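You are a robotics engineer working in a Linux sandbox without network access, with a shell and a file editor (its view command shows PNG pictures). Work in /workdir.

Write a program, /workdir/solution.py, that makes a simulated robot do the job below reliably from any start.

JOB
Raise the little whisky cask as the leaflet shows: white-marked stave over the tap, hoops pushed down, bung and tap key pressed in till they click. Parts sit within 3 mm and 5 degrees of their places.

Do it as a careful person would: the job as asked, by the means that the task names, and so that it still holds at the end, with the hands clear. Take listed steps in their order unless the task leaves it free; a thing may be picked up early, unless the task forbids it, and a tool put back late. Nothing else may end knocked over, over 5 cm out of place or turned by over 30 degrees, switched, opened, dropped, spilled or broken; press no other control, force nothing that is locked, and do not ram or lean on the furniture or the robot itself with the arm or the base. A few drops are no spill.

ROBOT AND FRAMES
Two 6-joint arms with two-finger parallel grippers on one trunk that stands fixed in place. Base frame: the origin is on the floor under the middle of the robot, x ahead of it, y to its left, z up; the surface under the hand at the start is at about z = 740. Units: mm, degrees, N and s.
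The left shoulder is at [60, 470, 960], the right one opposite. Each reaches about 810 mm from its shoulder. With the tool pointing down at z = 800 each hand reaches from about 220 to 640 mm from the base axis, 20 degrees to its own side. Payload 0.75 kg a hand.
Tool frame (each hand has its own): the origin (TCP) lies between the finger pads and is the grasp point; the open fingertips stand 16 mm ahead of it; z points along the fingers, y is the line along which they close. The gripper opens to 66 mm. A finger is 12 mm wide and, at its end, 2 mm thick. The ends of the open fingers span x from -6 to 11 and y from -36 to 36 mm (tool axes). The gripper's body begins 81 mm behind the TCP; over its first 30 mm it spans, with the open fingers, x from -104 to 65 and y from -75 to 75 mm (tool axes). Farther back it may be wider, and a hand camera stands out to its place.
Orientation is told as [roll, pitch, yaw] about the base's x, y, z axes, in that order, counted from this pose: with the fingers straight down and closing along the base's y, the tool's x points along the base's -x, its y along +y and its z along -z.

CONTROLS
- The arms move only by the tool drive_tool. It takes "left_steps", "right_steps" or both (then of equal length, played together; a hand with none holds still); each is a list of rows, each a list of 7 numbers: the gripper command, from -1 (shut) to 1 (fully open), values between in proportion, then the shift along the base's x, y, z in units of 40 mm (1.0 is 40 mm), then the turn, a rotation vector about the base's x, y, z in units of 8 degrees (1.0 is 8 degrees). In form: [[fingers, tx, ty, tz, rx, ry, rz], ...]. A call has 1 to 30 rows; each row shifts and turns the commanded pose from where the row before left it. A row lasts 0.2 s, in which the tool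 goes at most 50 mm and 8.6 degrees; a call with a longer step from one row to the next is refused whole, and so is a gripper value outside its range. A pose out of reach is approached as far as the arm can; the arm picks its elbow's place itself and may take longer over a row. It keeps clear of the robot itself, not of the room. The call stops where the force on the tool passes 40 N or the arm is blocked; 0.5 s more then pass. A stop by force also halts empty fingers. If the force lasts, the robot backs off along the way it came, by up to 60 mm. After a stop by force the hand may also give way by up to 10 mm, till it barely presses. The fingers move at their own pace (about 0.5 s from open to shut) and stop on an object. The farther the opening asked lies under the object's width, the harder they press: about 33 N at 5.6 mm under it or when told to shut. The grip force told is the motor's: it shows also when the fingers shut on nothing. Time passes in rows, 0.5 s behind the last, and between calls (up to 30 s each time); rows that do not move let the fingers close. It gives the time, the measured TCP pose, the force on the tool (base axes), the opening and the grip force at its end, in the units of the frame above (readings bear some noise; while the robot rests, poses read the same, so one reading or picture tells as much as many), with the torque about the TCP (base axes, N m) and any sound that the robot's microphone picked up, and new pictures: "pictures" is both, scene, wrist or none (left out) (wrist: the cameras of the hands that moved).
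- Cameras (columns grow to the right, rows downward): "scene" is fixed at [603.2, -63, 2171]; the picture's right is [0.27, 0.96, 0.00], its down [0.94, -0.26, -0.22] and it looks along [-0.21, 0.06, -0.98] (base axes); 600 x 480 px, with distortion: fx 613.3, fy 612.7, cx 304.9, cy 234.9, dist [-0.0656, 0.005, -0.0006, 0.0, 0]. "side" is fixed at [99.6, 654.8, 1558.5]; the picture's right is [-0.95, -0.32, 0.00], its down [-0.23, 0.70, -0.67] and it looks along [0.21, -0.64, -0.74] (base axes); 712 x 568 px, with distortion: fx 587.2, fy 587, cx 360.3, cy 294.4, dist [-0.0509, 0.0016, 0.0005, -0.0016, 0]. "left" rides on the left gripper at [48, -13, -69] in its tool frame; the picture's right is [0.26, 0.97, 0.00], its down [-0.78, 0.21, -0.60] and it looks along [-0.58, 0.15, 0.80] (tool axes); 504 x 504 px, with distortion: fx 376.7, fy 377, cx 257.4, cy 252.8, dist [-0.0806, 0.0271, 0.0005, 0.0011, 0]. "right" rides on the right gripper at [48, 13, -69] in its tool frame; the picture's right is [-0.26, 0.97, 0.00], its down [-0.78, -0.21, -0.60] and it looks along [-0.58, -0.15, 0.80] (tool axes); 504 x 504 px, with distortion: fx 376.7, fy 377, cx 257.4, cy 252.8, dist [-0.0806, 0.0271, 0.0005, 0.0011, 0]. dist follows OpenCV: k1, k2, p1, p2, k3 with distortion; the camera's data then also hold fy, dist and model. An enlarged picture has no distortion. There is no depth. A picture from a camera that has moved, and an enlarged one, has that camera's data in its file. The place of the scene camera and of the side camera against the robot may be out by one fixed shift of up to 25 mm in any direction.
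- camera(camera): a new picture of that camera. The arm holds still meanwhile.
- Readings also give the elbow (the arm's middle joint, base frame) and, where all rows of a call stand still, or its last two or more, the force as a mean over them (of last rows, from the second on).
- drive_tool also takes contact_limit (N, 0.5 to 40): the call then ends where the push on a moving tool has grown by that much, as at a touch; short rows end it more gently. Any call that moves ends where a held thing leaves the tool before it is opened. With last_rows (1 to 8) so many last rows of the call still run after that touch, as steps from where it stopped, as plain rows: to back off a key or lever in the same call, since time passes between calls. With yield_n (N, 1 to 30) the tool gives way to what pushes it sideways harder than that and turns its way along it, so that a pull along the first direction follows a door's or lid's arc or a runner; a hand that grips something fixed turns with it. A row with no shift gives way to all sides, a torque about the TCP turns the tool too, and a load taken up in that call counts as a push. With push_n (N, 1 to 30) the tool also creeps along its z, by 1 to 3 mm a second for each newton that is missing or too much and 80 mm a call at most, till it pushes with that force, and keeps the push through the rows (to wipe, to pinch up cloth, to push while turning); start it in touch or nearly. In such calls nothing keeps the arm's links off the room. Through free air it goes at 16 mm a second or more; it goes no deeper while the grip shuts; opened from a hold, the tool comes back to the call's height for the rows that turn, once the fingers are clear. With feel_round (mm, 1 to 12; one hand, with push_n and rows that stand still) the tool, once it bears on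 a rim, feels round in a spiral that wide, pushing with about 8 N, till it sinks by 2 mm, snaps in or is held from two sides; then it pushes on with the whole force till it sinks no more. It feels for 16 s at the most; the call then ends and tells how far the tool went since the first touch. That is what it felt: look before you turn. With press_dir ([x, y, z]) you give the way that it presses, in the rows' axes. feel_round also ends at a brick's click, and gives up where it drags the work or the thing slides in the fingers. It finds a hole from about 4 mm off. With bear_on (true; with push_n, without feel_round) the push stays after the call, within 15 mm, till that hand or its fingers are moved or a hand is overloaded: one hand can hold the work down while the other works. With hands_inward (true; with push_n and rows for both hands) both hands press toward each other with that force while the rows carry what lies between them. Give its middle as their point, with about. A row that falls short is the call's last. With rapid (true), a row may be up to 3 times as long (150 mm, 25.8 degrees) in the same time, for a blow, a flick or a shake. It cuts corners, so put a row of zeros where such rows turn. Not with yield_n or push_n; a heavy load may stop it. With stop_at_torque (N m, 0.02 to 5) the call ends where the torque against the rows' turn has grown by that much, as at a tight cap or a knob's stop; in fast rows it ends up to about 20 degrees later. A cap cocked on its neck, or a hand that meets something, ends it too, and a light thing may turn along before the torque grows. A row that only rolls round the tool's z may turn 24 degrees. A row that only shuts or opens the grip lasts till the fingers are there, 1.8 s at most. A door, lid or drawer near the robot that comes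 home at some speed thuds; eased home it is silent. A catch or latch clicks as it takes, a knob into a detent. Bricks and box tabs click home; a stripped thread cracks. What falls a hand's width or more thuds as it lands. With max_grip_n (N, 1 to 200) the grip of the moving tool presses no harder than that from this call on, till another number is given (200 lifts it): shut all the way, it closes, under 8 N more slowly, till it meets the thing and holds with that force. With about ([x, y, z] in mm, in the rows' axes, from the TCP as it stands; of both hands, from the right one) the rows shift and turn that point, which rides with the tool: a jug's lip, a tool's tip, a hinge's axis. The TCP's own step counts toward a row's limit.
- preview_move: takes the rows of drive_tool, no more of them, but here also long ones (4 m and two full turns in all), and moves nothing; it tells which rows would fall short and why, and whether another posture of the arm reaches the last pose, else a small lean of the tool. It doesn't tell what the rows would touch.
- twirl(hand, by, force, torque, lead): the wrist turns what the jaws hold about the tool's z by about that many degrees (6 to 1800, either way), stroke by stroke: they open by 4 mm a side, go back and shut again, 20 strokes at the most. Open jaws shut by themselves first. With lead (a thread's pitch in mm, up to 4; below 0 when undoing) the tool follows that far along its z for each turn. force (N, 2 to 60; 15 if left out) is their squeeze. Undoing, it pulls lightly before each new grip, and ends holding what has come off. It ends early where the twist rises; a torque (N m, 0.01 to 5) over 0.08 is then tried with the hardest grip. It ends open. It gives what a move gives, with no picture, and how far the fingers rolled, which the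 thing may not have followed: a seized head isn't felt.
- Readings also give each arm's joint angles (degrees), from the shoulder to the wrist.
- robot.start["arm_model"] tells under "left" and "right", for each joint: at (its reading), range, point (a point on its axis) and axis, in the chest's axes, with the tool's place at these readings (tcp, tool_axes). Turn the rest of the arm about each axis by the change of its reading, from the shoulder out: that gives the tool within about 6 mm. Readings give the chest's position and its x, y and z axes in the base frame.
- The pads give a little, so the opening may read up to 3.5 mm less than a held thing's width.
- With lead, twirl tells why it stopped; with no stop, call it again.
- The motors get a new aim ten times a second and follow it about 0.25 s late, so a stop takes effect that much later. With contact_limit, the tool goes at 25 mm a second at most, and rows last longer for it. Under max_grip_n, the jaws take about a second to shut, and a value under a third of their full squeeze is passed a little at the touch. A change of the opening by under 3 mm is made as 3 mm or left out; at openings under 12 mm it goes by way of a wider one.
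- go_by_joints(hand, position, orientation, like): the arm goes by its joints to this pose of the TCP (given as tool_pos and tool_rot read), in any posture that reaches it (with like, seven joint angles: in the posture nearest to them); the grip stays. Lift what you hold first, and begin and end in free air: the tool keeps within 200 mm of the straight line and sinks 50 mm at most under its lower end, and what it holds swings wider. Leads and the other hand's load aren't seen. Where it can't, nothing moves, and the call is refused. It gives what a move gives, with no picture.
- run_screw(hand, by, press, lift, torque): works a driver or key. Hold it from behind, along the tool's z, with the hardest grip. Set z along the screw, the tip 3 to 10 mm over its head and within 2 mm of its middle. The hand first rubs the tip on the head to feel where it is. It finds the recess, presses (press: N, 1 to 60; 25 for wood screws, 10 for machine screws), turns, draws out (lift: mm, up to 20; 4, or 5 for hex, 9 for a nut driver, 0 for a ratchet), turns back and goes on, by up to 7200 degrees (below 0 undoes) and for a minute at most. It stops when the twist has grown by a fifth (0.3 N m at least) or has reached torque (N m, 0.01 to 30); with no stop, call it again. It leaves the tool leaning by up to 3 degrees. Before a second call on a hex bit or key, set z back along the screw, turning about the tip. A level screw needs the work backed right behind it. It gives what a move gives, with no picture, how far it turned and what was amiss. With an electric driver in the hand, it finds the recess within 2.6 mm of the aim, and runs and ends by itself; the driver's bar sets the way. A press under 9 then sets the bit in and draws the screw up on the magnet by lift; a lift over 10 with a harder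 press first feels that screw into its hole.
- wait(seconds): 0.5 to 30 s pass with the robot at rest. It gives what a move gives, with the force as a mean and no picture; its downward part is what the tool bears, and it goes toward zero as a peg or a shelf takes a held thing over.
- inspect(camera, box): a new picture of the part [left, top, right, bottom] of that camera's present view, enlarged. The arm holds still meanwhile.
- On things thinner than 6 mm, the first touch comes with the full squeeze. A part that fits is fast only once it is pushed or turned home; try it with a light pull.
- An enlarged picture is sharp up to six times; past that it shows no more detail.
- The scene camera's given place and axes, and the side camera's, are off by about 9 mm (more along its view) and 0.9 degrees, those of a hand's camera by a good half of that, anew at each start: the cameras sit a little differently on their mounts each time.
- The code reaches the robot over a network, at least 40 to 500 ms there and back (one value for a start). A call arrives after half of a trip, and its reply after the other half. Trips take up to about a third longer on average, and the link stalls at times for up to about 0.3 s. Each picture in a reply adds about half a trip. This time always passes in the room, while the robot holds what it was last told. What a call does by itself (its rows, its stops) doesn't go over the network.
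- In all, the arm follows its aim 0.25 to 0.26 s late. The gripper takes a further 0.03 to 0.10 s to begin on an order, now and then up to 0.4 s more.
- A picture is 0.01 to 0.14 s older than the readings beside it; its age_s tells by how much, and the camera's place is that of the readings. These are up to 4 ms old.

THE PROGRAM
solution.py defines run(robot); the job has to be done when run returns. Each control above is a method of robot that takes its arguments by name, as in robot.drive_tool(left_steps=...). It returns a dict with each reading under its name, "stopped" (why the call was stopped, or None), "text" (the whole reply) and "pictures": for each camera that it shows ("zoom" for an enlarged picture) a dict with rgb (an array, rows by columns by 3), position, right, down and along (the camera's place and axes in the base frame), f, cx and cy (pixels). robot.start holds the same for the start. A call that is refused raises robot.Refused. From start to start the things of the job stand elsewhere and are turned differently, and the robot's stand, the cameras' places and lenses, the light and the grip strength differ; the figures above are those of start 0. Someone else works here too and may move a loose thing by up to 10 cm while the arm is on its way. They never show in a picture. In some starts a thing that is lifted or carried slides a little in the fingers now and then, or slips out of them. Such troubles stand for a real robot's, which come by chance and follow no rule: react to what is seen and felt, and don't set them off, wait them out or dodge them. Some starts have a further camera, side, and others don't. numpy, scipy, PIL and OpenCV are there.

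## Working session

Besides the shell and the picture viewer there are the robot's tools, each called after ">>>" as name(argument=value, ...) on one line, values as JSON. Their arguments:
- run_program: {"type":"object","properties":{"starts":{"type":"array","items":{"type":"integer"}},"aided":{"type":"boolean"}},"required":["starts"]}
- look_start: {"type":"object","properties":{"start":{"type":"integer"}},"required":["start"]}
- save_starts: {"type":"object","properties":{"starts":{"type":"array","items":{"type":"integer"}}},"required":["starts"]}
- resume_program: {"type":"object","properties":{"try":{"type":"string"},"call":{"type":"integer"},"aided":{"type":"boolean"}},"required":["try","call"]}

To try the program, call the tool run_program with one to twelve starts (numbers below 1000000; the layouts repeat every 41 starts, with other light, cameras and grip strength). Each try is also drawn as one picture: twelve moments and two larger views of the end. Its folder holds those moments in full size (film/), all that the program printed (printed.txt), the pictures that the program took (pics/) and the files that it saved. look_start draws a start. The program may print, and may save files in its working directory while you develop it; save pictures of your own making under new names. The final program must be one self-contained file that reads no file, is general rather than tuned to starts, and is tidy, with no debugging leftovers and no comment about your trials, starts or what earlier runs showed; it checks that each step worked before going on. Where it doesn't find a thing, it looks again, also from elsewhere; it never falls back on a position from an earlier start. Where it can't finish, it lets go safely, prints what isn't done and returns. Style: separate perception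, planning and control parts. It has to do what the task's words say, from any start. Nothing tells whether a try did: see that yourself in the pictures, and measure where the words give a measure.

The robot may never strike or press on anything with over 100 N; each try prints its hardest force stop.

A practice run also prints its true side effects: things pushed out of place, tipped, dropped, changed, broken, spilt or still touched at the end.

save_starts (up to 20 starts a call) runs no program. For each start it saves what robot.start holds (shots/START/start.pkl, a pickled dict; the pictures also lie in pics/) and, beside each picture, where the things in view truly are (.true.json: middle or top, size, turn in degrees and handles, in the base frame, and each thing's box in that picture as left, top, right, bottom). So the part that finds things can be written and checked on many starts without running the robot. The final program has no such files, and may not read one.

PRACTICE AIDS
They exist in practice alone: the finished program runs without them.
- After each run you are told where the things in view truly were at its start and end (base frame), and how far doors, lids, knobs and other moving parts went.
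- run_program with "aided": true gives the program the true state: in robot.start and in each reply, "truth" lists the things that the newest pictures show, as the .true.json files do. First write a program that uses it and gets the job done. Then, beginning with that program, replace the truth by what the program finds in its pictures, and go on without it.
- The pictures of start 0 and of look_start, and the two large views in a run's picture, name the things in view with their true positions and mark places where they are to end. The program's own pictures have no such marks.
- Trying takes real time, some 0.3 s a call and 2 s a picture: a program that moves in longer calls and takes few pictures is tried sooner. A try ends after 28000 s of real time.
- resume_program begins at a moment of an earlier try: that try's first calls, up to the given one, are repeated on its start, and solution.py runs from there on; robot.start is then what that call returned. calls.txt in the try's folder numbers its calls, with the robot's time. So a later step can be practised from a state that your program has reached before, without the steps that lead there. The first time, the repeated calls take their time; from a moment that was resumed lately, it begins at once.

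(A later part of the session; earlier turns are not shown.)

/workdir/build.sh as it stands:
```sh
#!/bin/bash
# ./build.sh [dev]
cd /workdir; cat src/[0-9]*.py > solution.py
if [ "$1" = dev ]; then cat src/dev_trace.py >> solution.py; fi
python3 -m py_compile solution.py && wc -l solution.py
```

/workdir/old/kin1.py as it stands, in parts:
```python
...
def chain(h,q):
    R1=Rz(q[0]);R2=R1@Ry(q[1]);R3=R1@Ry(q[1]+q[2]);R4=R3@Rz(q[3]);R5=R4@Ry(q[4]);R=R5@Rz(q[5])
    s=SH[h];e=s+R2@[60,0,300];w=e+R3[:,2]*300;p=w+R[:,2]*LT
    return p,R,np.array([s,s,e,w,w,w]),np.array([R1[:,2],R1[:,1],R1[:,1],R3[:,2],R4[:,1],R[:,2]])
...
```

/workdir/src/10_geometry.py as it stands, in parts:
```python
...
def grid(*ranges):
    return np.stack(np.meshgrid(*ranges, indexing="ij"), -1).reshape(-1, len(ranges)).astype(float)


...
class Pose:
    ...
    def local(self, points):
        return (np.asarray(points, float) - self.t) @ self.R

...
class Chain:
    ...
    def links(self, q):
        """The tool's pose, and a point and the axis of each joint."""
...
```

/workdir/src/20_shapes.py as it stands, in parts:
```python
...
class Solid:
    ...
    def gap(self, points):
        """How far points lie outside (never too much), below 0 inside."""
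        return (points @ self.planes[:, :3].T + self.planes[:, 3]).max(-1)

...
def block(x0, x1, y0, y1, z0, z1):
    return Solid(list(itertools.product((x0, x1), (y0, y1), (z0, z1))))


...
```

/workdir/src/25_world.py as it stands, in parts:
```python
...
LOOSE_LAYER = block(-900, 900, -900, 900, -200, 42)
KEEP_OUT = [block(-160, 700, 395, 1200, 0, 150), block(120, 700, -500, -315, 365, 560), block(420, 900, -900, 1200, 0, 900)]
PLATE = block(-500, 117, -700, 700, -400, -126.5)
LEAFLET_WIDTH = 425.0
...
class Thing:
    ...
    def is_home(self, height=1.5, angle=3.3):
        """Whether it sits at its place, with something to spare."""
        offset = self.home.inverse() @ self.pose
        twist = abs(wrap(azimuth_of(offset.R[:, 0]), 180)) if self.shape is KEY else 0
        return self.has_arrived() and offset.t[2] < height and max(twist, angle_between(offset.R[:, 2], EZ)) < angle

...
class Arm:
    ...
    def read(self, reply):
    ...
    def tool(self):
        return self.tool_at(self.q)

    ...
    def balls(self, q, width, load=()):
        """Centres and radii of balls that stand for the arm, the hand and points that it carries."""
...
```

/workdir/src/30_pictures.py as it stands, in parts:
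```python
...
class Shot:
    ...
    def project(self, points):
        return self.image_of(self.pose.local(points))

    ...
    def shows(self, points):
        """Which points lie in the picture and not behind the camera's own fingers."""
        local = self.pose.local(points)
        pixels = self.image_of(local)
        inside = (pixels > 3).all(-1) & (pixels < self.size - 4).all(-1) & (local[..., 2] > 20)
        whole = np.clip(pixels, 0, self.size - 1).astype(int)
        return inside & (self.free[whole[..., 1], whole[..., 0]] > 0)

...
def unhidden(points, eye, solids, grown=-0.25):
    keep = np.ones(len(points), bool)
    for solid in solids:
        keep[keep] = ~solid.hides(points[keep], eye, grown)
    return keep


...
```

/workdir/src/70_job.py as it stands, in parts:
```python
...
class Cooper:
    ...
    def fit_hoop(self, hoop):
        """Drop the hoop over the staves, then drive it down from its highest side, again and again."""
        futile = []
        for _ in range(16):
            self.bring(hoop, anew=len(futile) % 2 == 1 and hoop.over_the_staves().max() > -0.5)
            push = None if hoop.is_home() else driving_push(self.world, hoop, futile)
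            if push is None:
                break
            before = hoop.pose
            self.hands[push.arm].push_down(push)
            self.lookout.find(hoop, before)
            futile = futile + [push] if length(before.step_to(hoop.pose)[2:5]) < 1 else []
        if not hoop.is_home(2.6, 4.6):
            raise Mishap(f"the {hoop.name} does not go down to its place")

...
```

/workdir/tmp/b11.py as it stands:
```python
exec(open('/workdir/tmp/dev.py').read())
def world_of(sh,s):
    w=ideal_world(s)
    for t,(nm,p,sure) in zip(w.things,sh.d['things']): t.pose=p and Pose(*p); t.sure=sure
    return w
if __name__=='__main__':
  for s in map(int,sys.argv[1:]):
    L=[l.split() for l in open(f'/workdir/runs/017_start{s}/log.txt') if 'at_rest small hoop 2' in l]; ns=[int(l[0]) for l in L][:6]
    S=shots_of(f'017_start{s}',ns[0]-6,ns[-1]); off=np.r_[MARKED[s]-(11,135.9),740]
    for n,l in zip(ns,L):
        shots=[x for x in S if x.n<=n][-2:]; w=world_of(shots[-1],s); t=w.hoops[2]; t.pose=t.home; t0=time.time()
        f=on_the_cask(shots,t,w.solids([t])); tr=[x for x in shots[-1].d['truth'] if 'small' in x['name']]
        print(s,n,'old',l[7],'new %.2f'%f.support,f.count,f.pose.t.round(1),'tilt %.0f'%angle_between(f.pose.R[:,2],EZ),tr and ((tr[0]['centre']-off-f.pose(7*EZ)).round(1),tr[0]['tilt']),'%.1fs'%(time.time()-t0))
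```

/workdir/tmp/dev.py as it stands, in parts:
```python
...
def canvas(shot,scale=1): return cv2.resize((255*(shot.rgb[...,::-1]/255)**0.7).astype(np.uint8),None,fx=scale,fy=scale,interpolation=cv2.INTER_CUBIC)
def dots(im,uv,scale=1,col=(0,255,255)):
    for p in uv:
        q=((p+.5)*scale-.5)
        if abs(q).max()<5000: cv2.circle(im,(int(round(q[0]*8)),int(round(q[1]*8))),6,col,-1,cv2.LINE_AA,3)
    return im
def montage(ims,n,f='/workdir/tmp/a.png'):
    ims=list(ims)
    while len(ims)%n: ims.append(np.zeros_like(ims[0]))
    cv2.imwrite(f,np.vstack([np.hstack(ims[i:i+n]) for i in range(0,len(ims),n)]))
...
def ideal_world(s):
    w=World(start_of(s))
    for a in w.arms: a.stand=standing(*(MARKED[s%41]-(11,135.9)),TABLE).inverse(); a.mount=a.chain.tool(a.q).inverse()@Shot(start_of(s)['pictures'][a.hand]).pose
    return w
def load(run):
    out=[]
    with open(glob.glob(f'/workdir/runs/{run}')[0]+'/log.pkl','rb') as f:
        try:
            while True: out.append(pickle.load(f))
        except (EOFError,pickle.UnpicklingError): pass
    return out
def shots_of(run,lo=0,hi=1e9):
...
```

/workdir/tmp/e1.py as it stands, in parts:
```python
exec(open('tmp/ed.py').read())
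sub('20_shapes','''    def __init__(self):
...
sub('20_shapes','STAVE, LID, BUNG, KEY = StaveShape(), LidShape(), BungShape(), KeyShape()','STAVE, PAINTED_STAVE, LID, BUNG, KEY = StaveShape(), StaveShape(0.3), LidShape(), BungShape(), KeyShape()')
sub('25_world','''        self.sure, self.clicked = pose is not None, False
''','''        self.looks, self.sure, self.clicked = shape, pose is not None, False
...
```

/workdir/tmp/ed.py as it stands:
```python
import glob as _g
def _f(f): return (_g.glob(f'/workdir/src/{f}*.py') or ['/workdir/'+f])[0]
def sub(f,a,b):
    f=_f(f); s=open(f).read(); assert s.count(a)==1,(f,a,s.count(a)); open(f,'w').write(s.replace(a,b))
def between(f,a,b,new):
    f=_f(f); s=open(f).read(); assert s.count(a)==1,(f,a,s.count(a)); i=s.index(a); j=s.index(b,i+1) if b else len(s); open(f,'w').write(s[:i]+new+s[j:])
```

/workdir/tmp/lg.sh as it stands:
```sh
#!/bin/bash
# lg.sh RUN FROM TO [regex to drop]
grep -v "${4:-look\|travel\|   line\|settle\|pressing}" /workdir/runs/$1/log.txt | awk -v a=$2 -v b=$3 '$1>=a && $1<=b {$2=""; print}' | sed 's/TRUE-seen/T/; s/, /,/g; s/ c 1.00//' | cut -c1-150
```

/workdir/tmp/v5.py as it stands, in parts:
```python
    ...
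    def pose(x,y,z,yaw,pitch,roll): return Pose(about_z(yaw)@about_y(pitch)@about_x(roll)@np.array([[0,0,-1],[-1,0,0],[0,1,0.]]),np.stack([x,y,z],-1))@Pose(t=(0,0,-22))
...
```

```bash
cd /workdir && tmp/lg.sh 021_start17 650 666 'xxx' | cut -c1-170; cat > tmp/c5.py <<'E'
exec(open('/workdir/tmp/b11.py').read().split("if __name__")[0])
w=ideal_world(17); a=w.arms[0]
for k,n,d in load('021_start17'):
    if k=='call' and 660<=n<=663 and 'left_tool_pos' in d['reply']:
        a.read(d['reply']); t,j,_=a.chain.links(a.q); print(n,d['reply']['left_ft_force'],a.q.round(),'tcp',a.tool.t.round(),'joints',a.stand(j).round().tolist())
        print([round(float((s.gap(a.balls(a.q,66)[0])-a.balls(a.q,66)[1]).min())) for s in KEEP_OUT+[w.leaflet]])
E
python tmp/c5.py; grep LEAFLET runs/021_start17/log.txt; cat src/50_paths.py
```

```text
650  look right True miss 0.3 doubt 0.3
653  travel right err [0.4,-1.2,-0.2] q [-9,32,78,49,87,91]
654  look right True miss 0.2 doubt 0.4
656  travel right err [1.1,0.6,0.9] q [27,-14,144,49,60,-16]
657  look right True miss 0.2 doubt 0.3
658  travel left err [1.0,1.0,-0.0] q [-47,20,64,18,74,144]
659  look left True miss 0.1 doubt 0.2
660  travel right err [0.8,-0.5,-0.6] q [39,-18,116,42,65,91]
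661  look right True miss 0.3 doubt 0.4
662  STOPPED stopped in row 16 (left hand): the arm was blocked (forearm on something outside); the commanded pose is now the measured one
662  TEXT the left forearm leant on something,up to 28 N | stops so far: 1 | stopped in row 16 (left hand): the arm was blocked (forearm on something 
662  MISHAP stopped in row 16 (left hand): the arm was blocked (forearm on something outside); the commanded pose is now the measured one
662  MISHAP the large hoop was not found
663  TEXT stops so far: 1
664  TEXT stops so far: 1
664  travel left err [0.8,-0.3,-0.8] q [0,-40,110,0,85,0]
665  TEXT stops so far: 1
665  travel right err [1.6,-1.3,-3.8] q [1,-40,111,-1,84,2]
660 [-2.2, 4.2, -1.9] [-47.  20.  64.  18.  74. 144.] tcp [114.  77. 330.] joints [[-290.0, 426.0, 220.0], [-290.0, 426.0, 220.0], [-181.0, 308.0, 480.0], [22.0, 89.0, 507.0], [22.0, 89.0, 507.0], [22.0, 89.0, 507.0]]
[71, 319, 281, 203]
662 [-2.4, 0.0, -1.9] [ -5.  24.  69.  -9.  74. 141.] tcp [227. 354. 259.] joints [[-290.0, 426.0, 220.0], [-290.0, 426.0, 220.0], [-114.0, 411.0, 469.0], [185.0, 387.0, 452.0], [185.0, 387.0, 452.0], [185.0, 387.0, 452.0]]
[70, 606, 147, 65]
663 [-2.8, 0.6, -1.7] [ -5.  24.  69.  -9.  74. 141.] tcp [227. 355. 259.] joints [[-290.0, 426.0, 220.0], [-290.0, 426.0, 220.0], [-114.0, 411.0, 470.0], [185.0, 387.0, 452.0], [185.0, 387.0, 452.0], [185.0, 387.0, 452.0]]
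[70, 606, 147, 65]
  23   56.3 LEAFLET [200.0, 8.0, 0.0]

# ======================================================================================
# Planning: clearance and free paths
# ======================================================================================

class Room:
    """Tells how much room an arm, with this opening and load, has in given postures."""
    PLENTY = 40.0

    def __init__(self, arm, solids, width, load=(), other=None):
        self.arm, self.width, self.load = arm, width, load
        self.solids, self.base = list(solids) + KEEP_OUT, arm.stand(arm.chain.shoulder) - 100 * EZ
        self.lows = np.array([solid.low for solid in self.solids])
        self.highs = np.array([solid.high for solid in self.solids])
        self.other = None
        if other is not None:
            centres, radii = other.balls(other.q, other.width)
            coarse = (radii > 0) | (np.arange(len(radii)) % 9 == 0)
            self.other = centres[coarse], np.maximum(radii[coarse], 8) + (40 if other.held else 10)

    def at(self, q, plenty=PLENTY, tips_on_table=False):
        centres, radii = self.arm.balls(np.atleast_2d(q), self.width, self.load)
        count = len(centres)
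        off_base = (np.linalg.norm(centres - self.base, axis=-1) - radii)[:, :-2 * BALLS_PER_LIMB].min(1) - ARM_BASE_RADIUS
        centres, radii = centres.reshape(-1, 3), np.tile(radii, count)
        low, high = (centres - (radii + plenty)[:, None]).T, (centres + (radii + plenty)[:, None]).T
        room = np.minimum(plenty, centres[:, 2] - radii + (np.where(radii > 0, -4, 3) if tips_on_table else 0))
        for index in np.flatnonzero(((self.lows < high.max(1)) & (self.highs > low.min(1))).all(1)):
            solid = self.solids[index]
            near = np.flatnonzero((low[2] < solid.high[2]) & (low[1] < solid.high[1]) & (high[1] > solid.low[1])
                                  & (low[0] < solid.high[0]) & (high[0] > solid.low[0]))
            room[near] = np.minimum(room[near], solid.gap(centres[near]) - radii[near])
        if self.other is not None:
            some = np.flatnonzero((radii > 0) | (np.arange(len(radii)) % 5 == 0))
            room[some] = np.minimum(room[some], (cdist(centres[some], self.other[0]) - self.other[1]).min(1) - radii[some])
        return np.minimum(room.reshape(count, -1).min(1), off_base)


JOINT_LEVERS = np.array([8.0, 8.0, 6.0, 4.0, 4.0, 2.0])


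def travel(a, b):
    """About how far (mm) the hand goes between two postures."""
    return np.linalg.norm((a - b) * JOINT_LEVERS, axis=-1)


def between(a, b, spacing):
    return a + (b - a) * np.linspace(0, 1, int(travel(a, b) / spacing) + 2)[:, None]


def stepping_stones(arm, ends, dice, count=700):
    """Postures to pass through: near a path's ends, round the cask, and anywhere between."""
    share = np.clip(dice.uniform(-0.6, 1.6, (count, 1)), 0, 1)
    mixed = ends[0] + share * (ends[1] - ends[0])
    tools = Pose(about_z(dice.uniform(-180, 180, count) * (dice.random(count) < 0.5)), np.zeros(3)) @ arm.tool_at(mixed)
    shifts = (dice.normal(0, 1, (count, 3)) + 0.7 * EZ) * dice.choice([25, 50, 100], (count, 1))
    drawn_in = np.clip(mixed + dice.normal(0, 15, (count, 6)) + (0, -30, 25, 0, 0, 0), JOINT_LOW + 4, JOINT_HIGH - 4)
    stones = np.vstack([arm.joints_for(tools.shifted(shifts), 3), drawn_in[:count // 5]])
    stones = stones[np.isfinite(stones[:, 0])]
    return stones[np.argsort(travel(stones[:, None], ends).sum(1) * dice.uniform(1, 1.4, len(stones)))]


def find_path(room, start, goal):
    """Postures to go through by the joints, as far from everything as can be; None if there is no way."""
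    ends = np.array([start, goal])
    at_ends, dice = room.at(ends), np.random.default_rng(0)

    def passable(q):
        needed = np.minimum(wanted, (at_ends - 2 + 0.1 * np.maximum(travel(q[:, None], ends) - 30, 0)).min(1))
        return room.at(q, wanted) >= needed

    def open_way(a, b):
        return all(passable(between(a, b, spacing)).all() for spacing in (70, max(wanted * 0.6, 6)))

    def straightened(path):
        kept = [0]
        while kept[-1] < len(path) - 1:
            ahead = range(len(path) - 1, kept[-1] + 1, -1)
            kept.append(next((k for k in ahead if open_way(path[kept[-1]], path[k])), kept[-1] + 1))
        return [path[k] for k in kept[1:]]

    for wanted in (24, 16, 10, 6):
        if open_way(start, goal):
            return [goal]
        trees = [[[start]], [[goal]]]
        stones = stepping_stones(room.arm, ends, dice)
        for stone in stones[passable(stones)]:
            reached = []
            for tree in trees:
                branch = tree[travel(np.array([path[-1] for path in tree]), stone).argmin()]
                if open_way(branch[-1], stone):
                    tree.append(branch + [stone])
                    reached.append(branch)
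            if len(reached) == 2:
                return straightened(reached[0] + [stone] + reached[1][::-1])
    return None
```

```bash
cd /workdir && python - <<'E'
import cv2,numpy as np,glob
fs=glob.glob('shots/17/pics/*scene*.png')+glob.glob('start0/pics/000_side.png'); print(fs)
ims=[cv2.resize(cv2.imread(f),(712,568)) for f in fs]
cv2.imwrite('tmp/a.png',(255*(np.hstack(ims)/255)**0.7).astype('uint8'))
E
cat > tmp/c6.py <<'E'
exec(open('/workdir/tmp/dev.py').read())
# shots that see the region beside the table on the left
P=grid([-100,0,100,200],[450],[100,250,400]); best=[]
for r in ['021_start17','021_start15','020_start32']:
    for sh in shots_of(r):
        best.append((sh.shows(P).sum(),r,sh))
best.sort(key=lambda b:-b[0]); ims=[]
for c,r,sh in best[:6]:
    print(c,r,sh.n,sh.pose.t.round()); ims.append(dots(canvas(sh),sh.project(P[sh.shows(P)])))
montage(ims,3,'/workdir/tmp/b.png')
E
timeout 500 python tmp/c6.py
```

```text
['shots/17/pics/000_scene.png', 'start0/pics/000_side.png']
11 021_start17 588 [  35. -189.  226.]
11 021_start15 287 [  32. -206.  252.]
11 020_start32 114 [  96. -170.  250.]
10 021_start15 101 [ -41. -290.  198.]
10 021_start15 154 [ -40. -288.  194.]
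10 021_start15 205 [ -39. -289.  198.]
```

View /workdir/tmp/a.png

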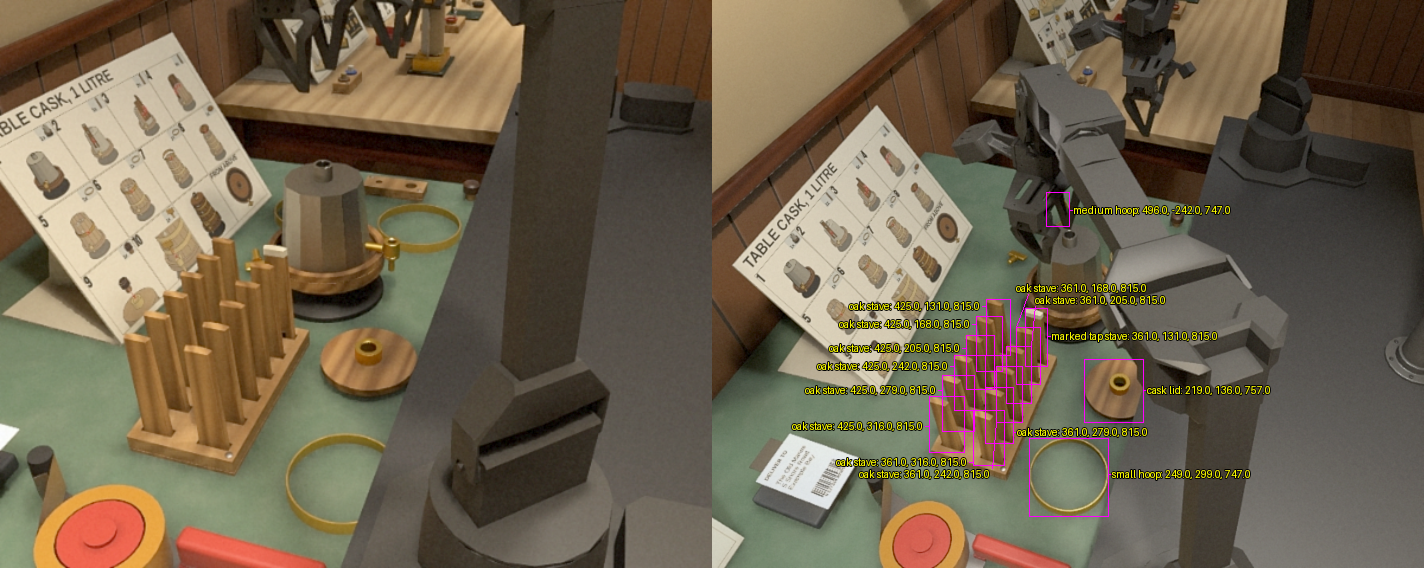

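View /workdir/tmp/b.png

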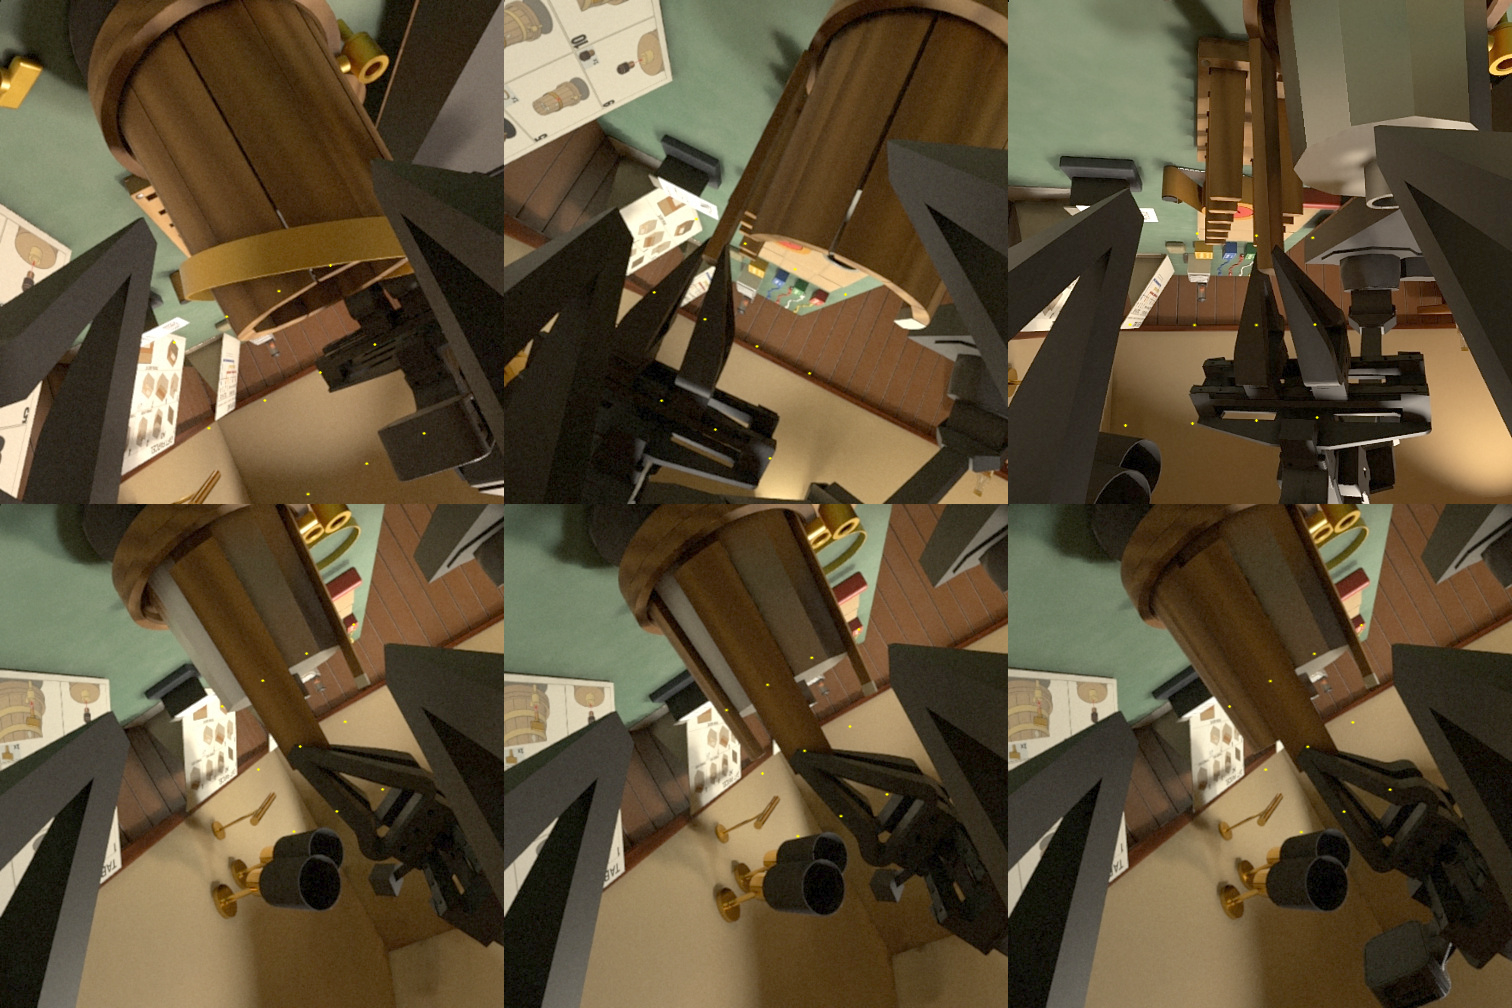

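```bash
cd /workdir; cat > tmp/c7.py <<'E'
exec(open('/workdir/tmp/dev.py').read())
res={y:[] for y in (-430,0,470)}
for r in ['021_start17','021_start15','020_start32','020_start3','021_start13','020_start0','020_start5']:
    for sh in shots_of(r):
        for y in res:
            P=grid([170,250,330],[y-60,y,y+60],[420,480]); c=(sh.shows(P)&unhidden(P,sh.pose.t,sh.blockers)).sum()
            if c>4: res[y].append((c,r,sh))
ims=[]; keep=[]
for y in res:
    seen=set(); k=0
    for c,r,sh in sorted(res[y],key=lambda b:-b[0]):
        if r in seen or k==3: continue
        seen.add(r); k+=1; print(y,c,r,sh.n,sh.pose.t.round()); P=grid([170,250,330],[y],[455]); ims.append(dots(canvas(sh),sh.project(P),col=(0,0,255))); keep.append((r,sh.n))
    while k<3: ims.append(np.zeros((504,504,3),np.uint8)); k+=1
montage(ims,3,'/workdir/tmp/b.png')
E
timeout 550 python tmp/c7.py
```

```text
-430 18 021_start17 242 [-269.  111.  198.]
-430 18 021_start15 422 [-275.  112.  194.]
-430 18 020_start32 171 [-97.  57. 246.]
0 18 020_start32 894 [-186.   16.  146.]
0 18 020_start3 783 [-177.  -12.  127.]
0 18 020_start5 803 [-184.  -15.  133.]
470 18 021_start15 101 [ -41. -290.  198.]
470 18 020_start3 100 [-271. -111.  195.]
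470 18 021_start13 81 [ -41. -290.  199.]
```

View /workdir/tmp/b.png

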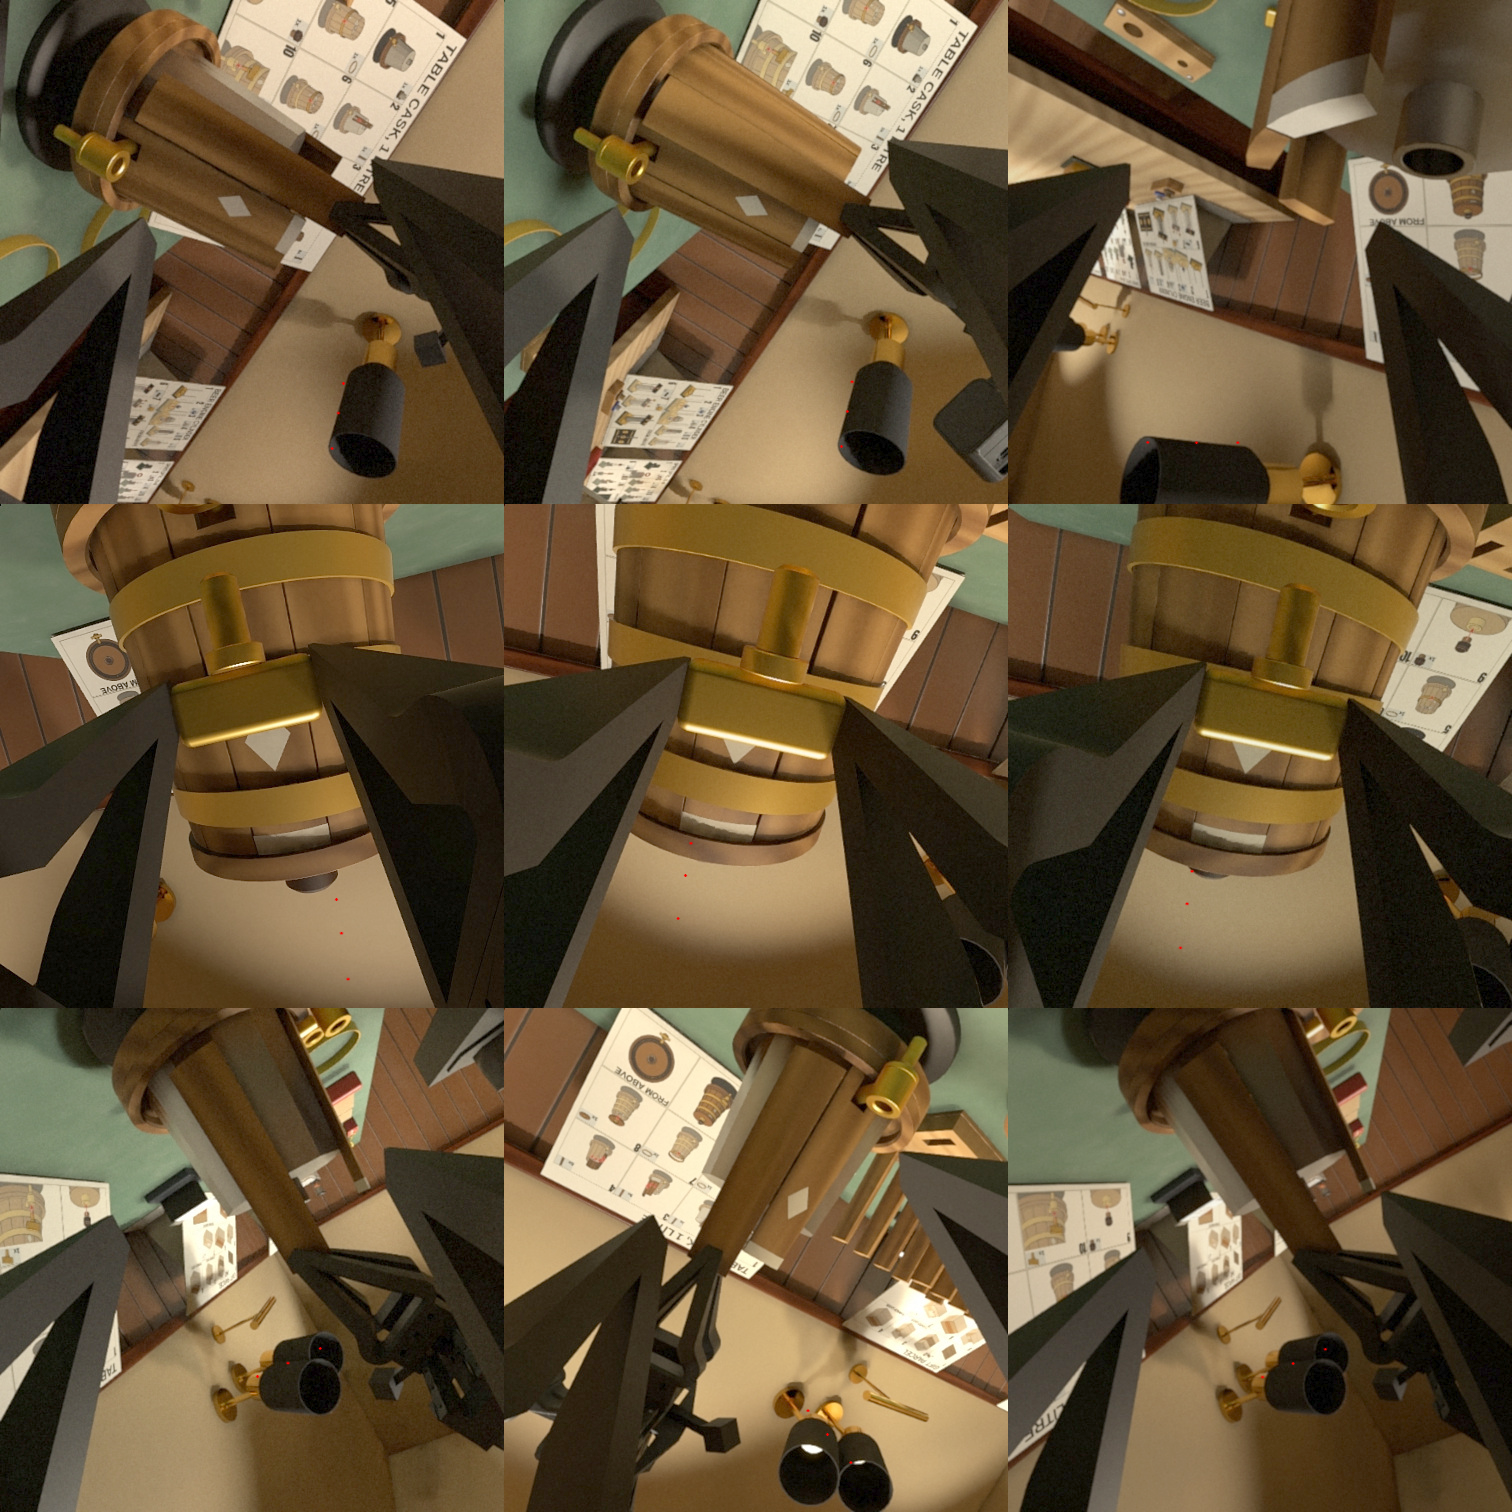

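```bash
cd /workdir && cat > tmp/c8.py <<'E'
exec(open('/workdir/tmp/dev.py').read())
from scipy.optimize import least_squares
a=shots_of('021_start15',101,101)[0]; b=shots_of('020_start3',100,100)[0]
for pa,pb in (((318,379),(305,465)),((324,345),(362,476)),((223,396),(285,395))):
    r=least_squares(lambda p:np.r_[a.project(p[None])[0]-pa,b.project(p[None])[0]-pb],[170,450,450]); print(r.x.round(),r.fun.round(1), 'radius', 29/377*b.pose.local(r.x)[2])
E
python tmp/c8.py
```

```text
[204. 432. 516.] [-0.1 -0.1 -0.1  0.1] radius 52.30650215957058
[199. 585. 511.] [ 0.1  0.2  0.1 -0.1] radius 57.26774031625287
[507. 570. 525.] [ 0.7  1.   0.7 -1. ] radius 77.91451230179317
```

```bash
cd /workdir && cat > tmp/e2.py <<'E'
exec(open('tmp/ed.py').read())
sub('25_world','''KEEP_OUT = [block(-160, 700, 395, 1200, 0, 150), block(120, 700, -500, -315, 365, 560), block(420, 900, -900, 1200, 0, 900)]
''','''# The neighbouring work on the table, the wall lamps to the right and to the left, and the wall.
KEEP_OUT = [block(-160, 700, 395, 1200, 0, 150), block(120, 700, -500, -315, 365, 560), block(145, 700, 335, 900, 415, 620),
            block(420, 900, -900, 1200, 0, 900)]
''')
sub('70_job','push = None if hoop.is_home() else','push = None if hoop.is_home() or hoop.is_home(0.7, 3.9) else')
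E
python tmp/e2.py && ./build.sh dev && timeout 550 python tmp/mock.py 17 3 2>&1 | tail -8 | cut -c1-200
```

```text
2588 solution.py
17 sim 1336 cpu 51 [36/1] [82/6] [580/18] [597/19] lar:r11 pl30/15 pl-150/15 pl30/15 pl-150/15 pl30/15 [802/27] med:r11 pl30/15 pl-150/15 pl30/15 pl-150/15 pl30/15 [981/35] sma:l11 pl30/5 pl-150/15 pl
3 sim 1334 cpu 51 [52/1] [87/4] [541/14] [549/15] lar:l11 pl30/15 pl-150/15 pl30/15 pl-150/15 pl30/15 [755/23] med:r40 pl30/15 pl-150/15 pl30/15 pl-150/15 pl30/15 [923/31] sma:l11 pl0/5 pl180/15 pl0/1
```

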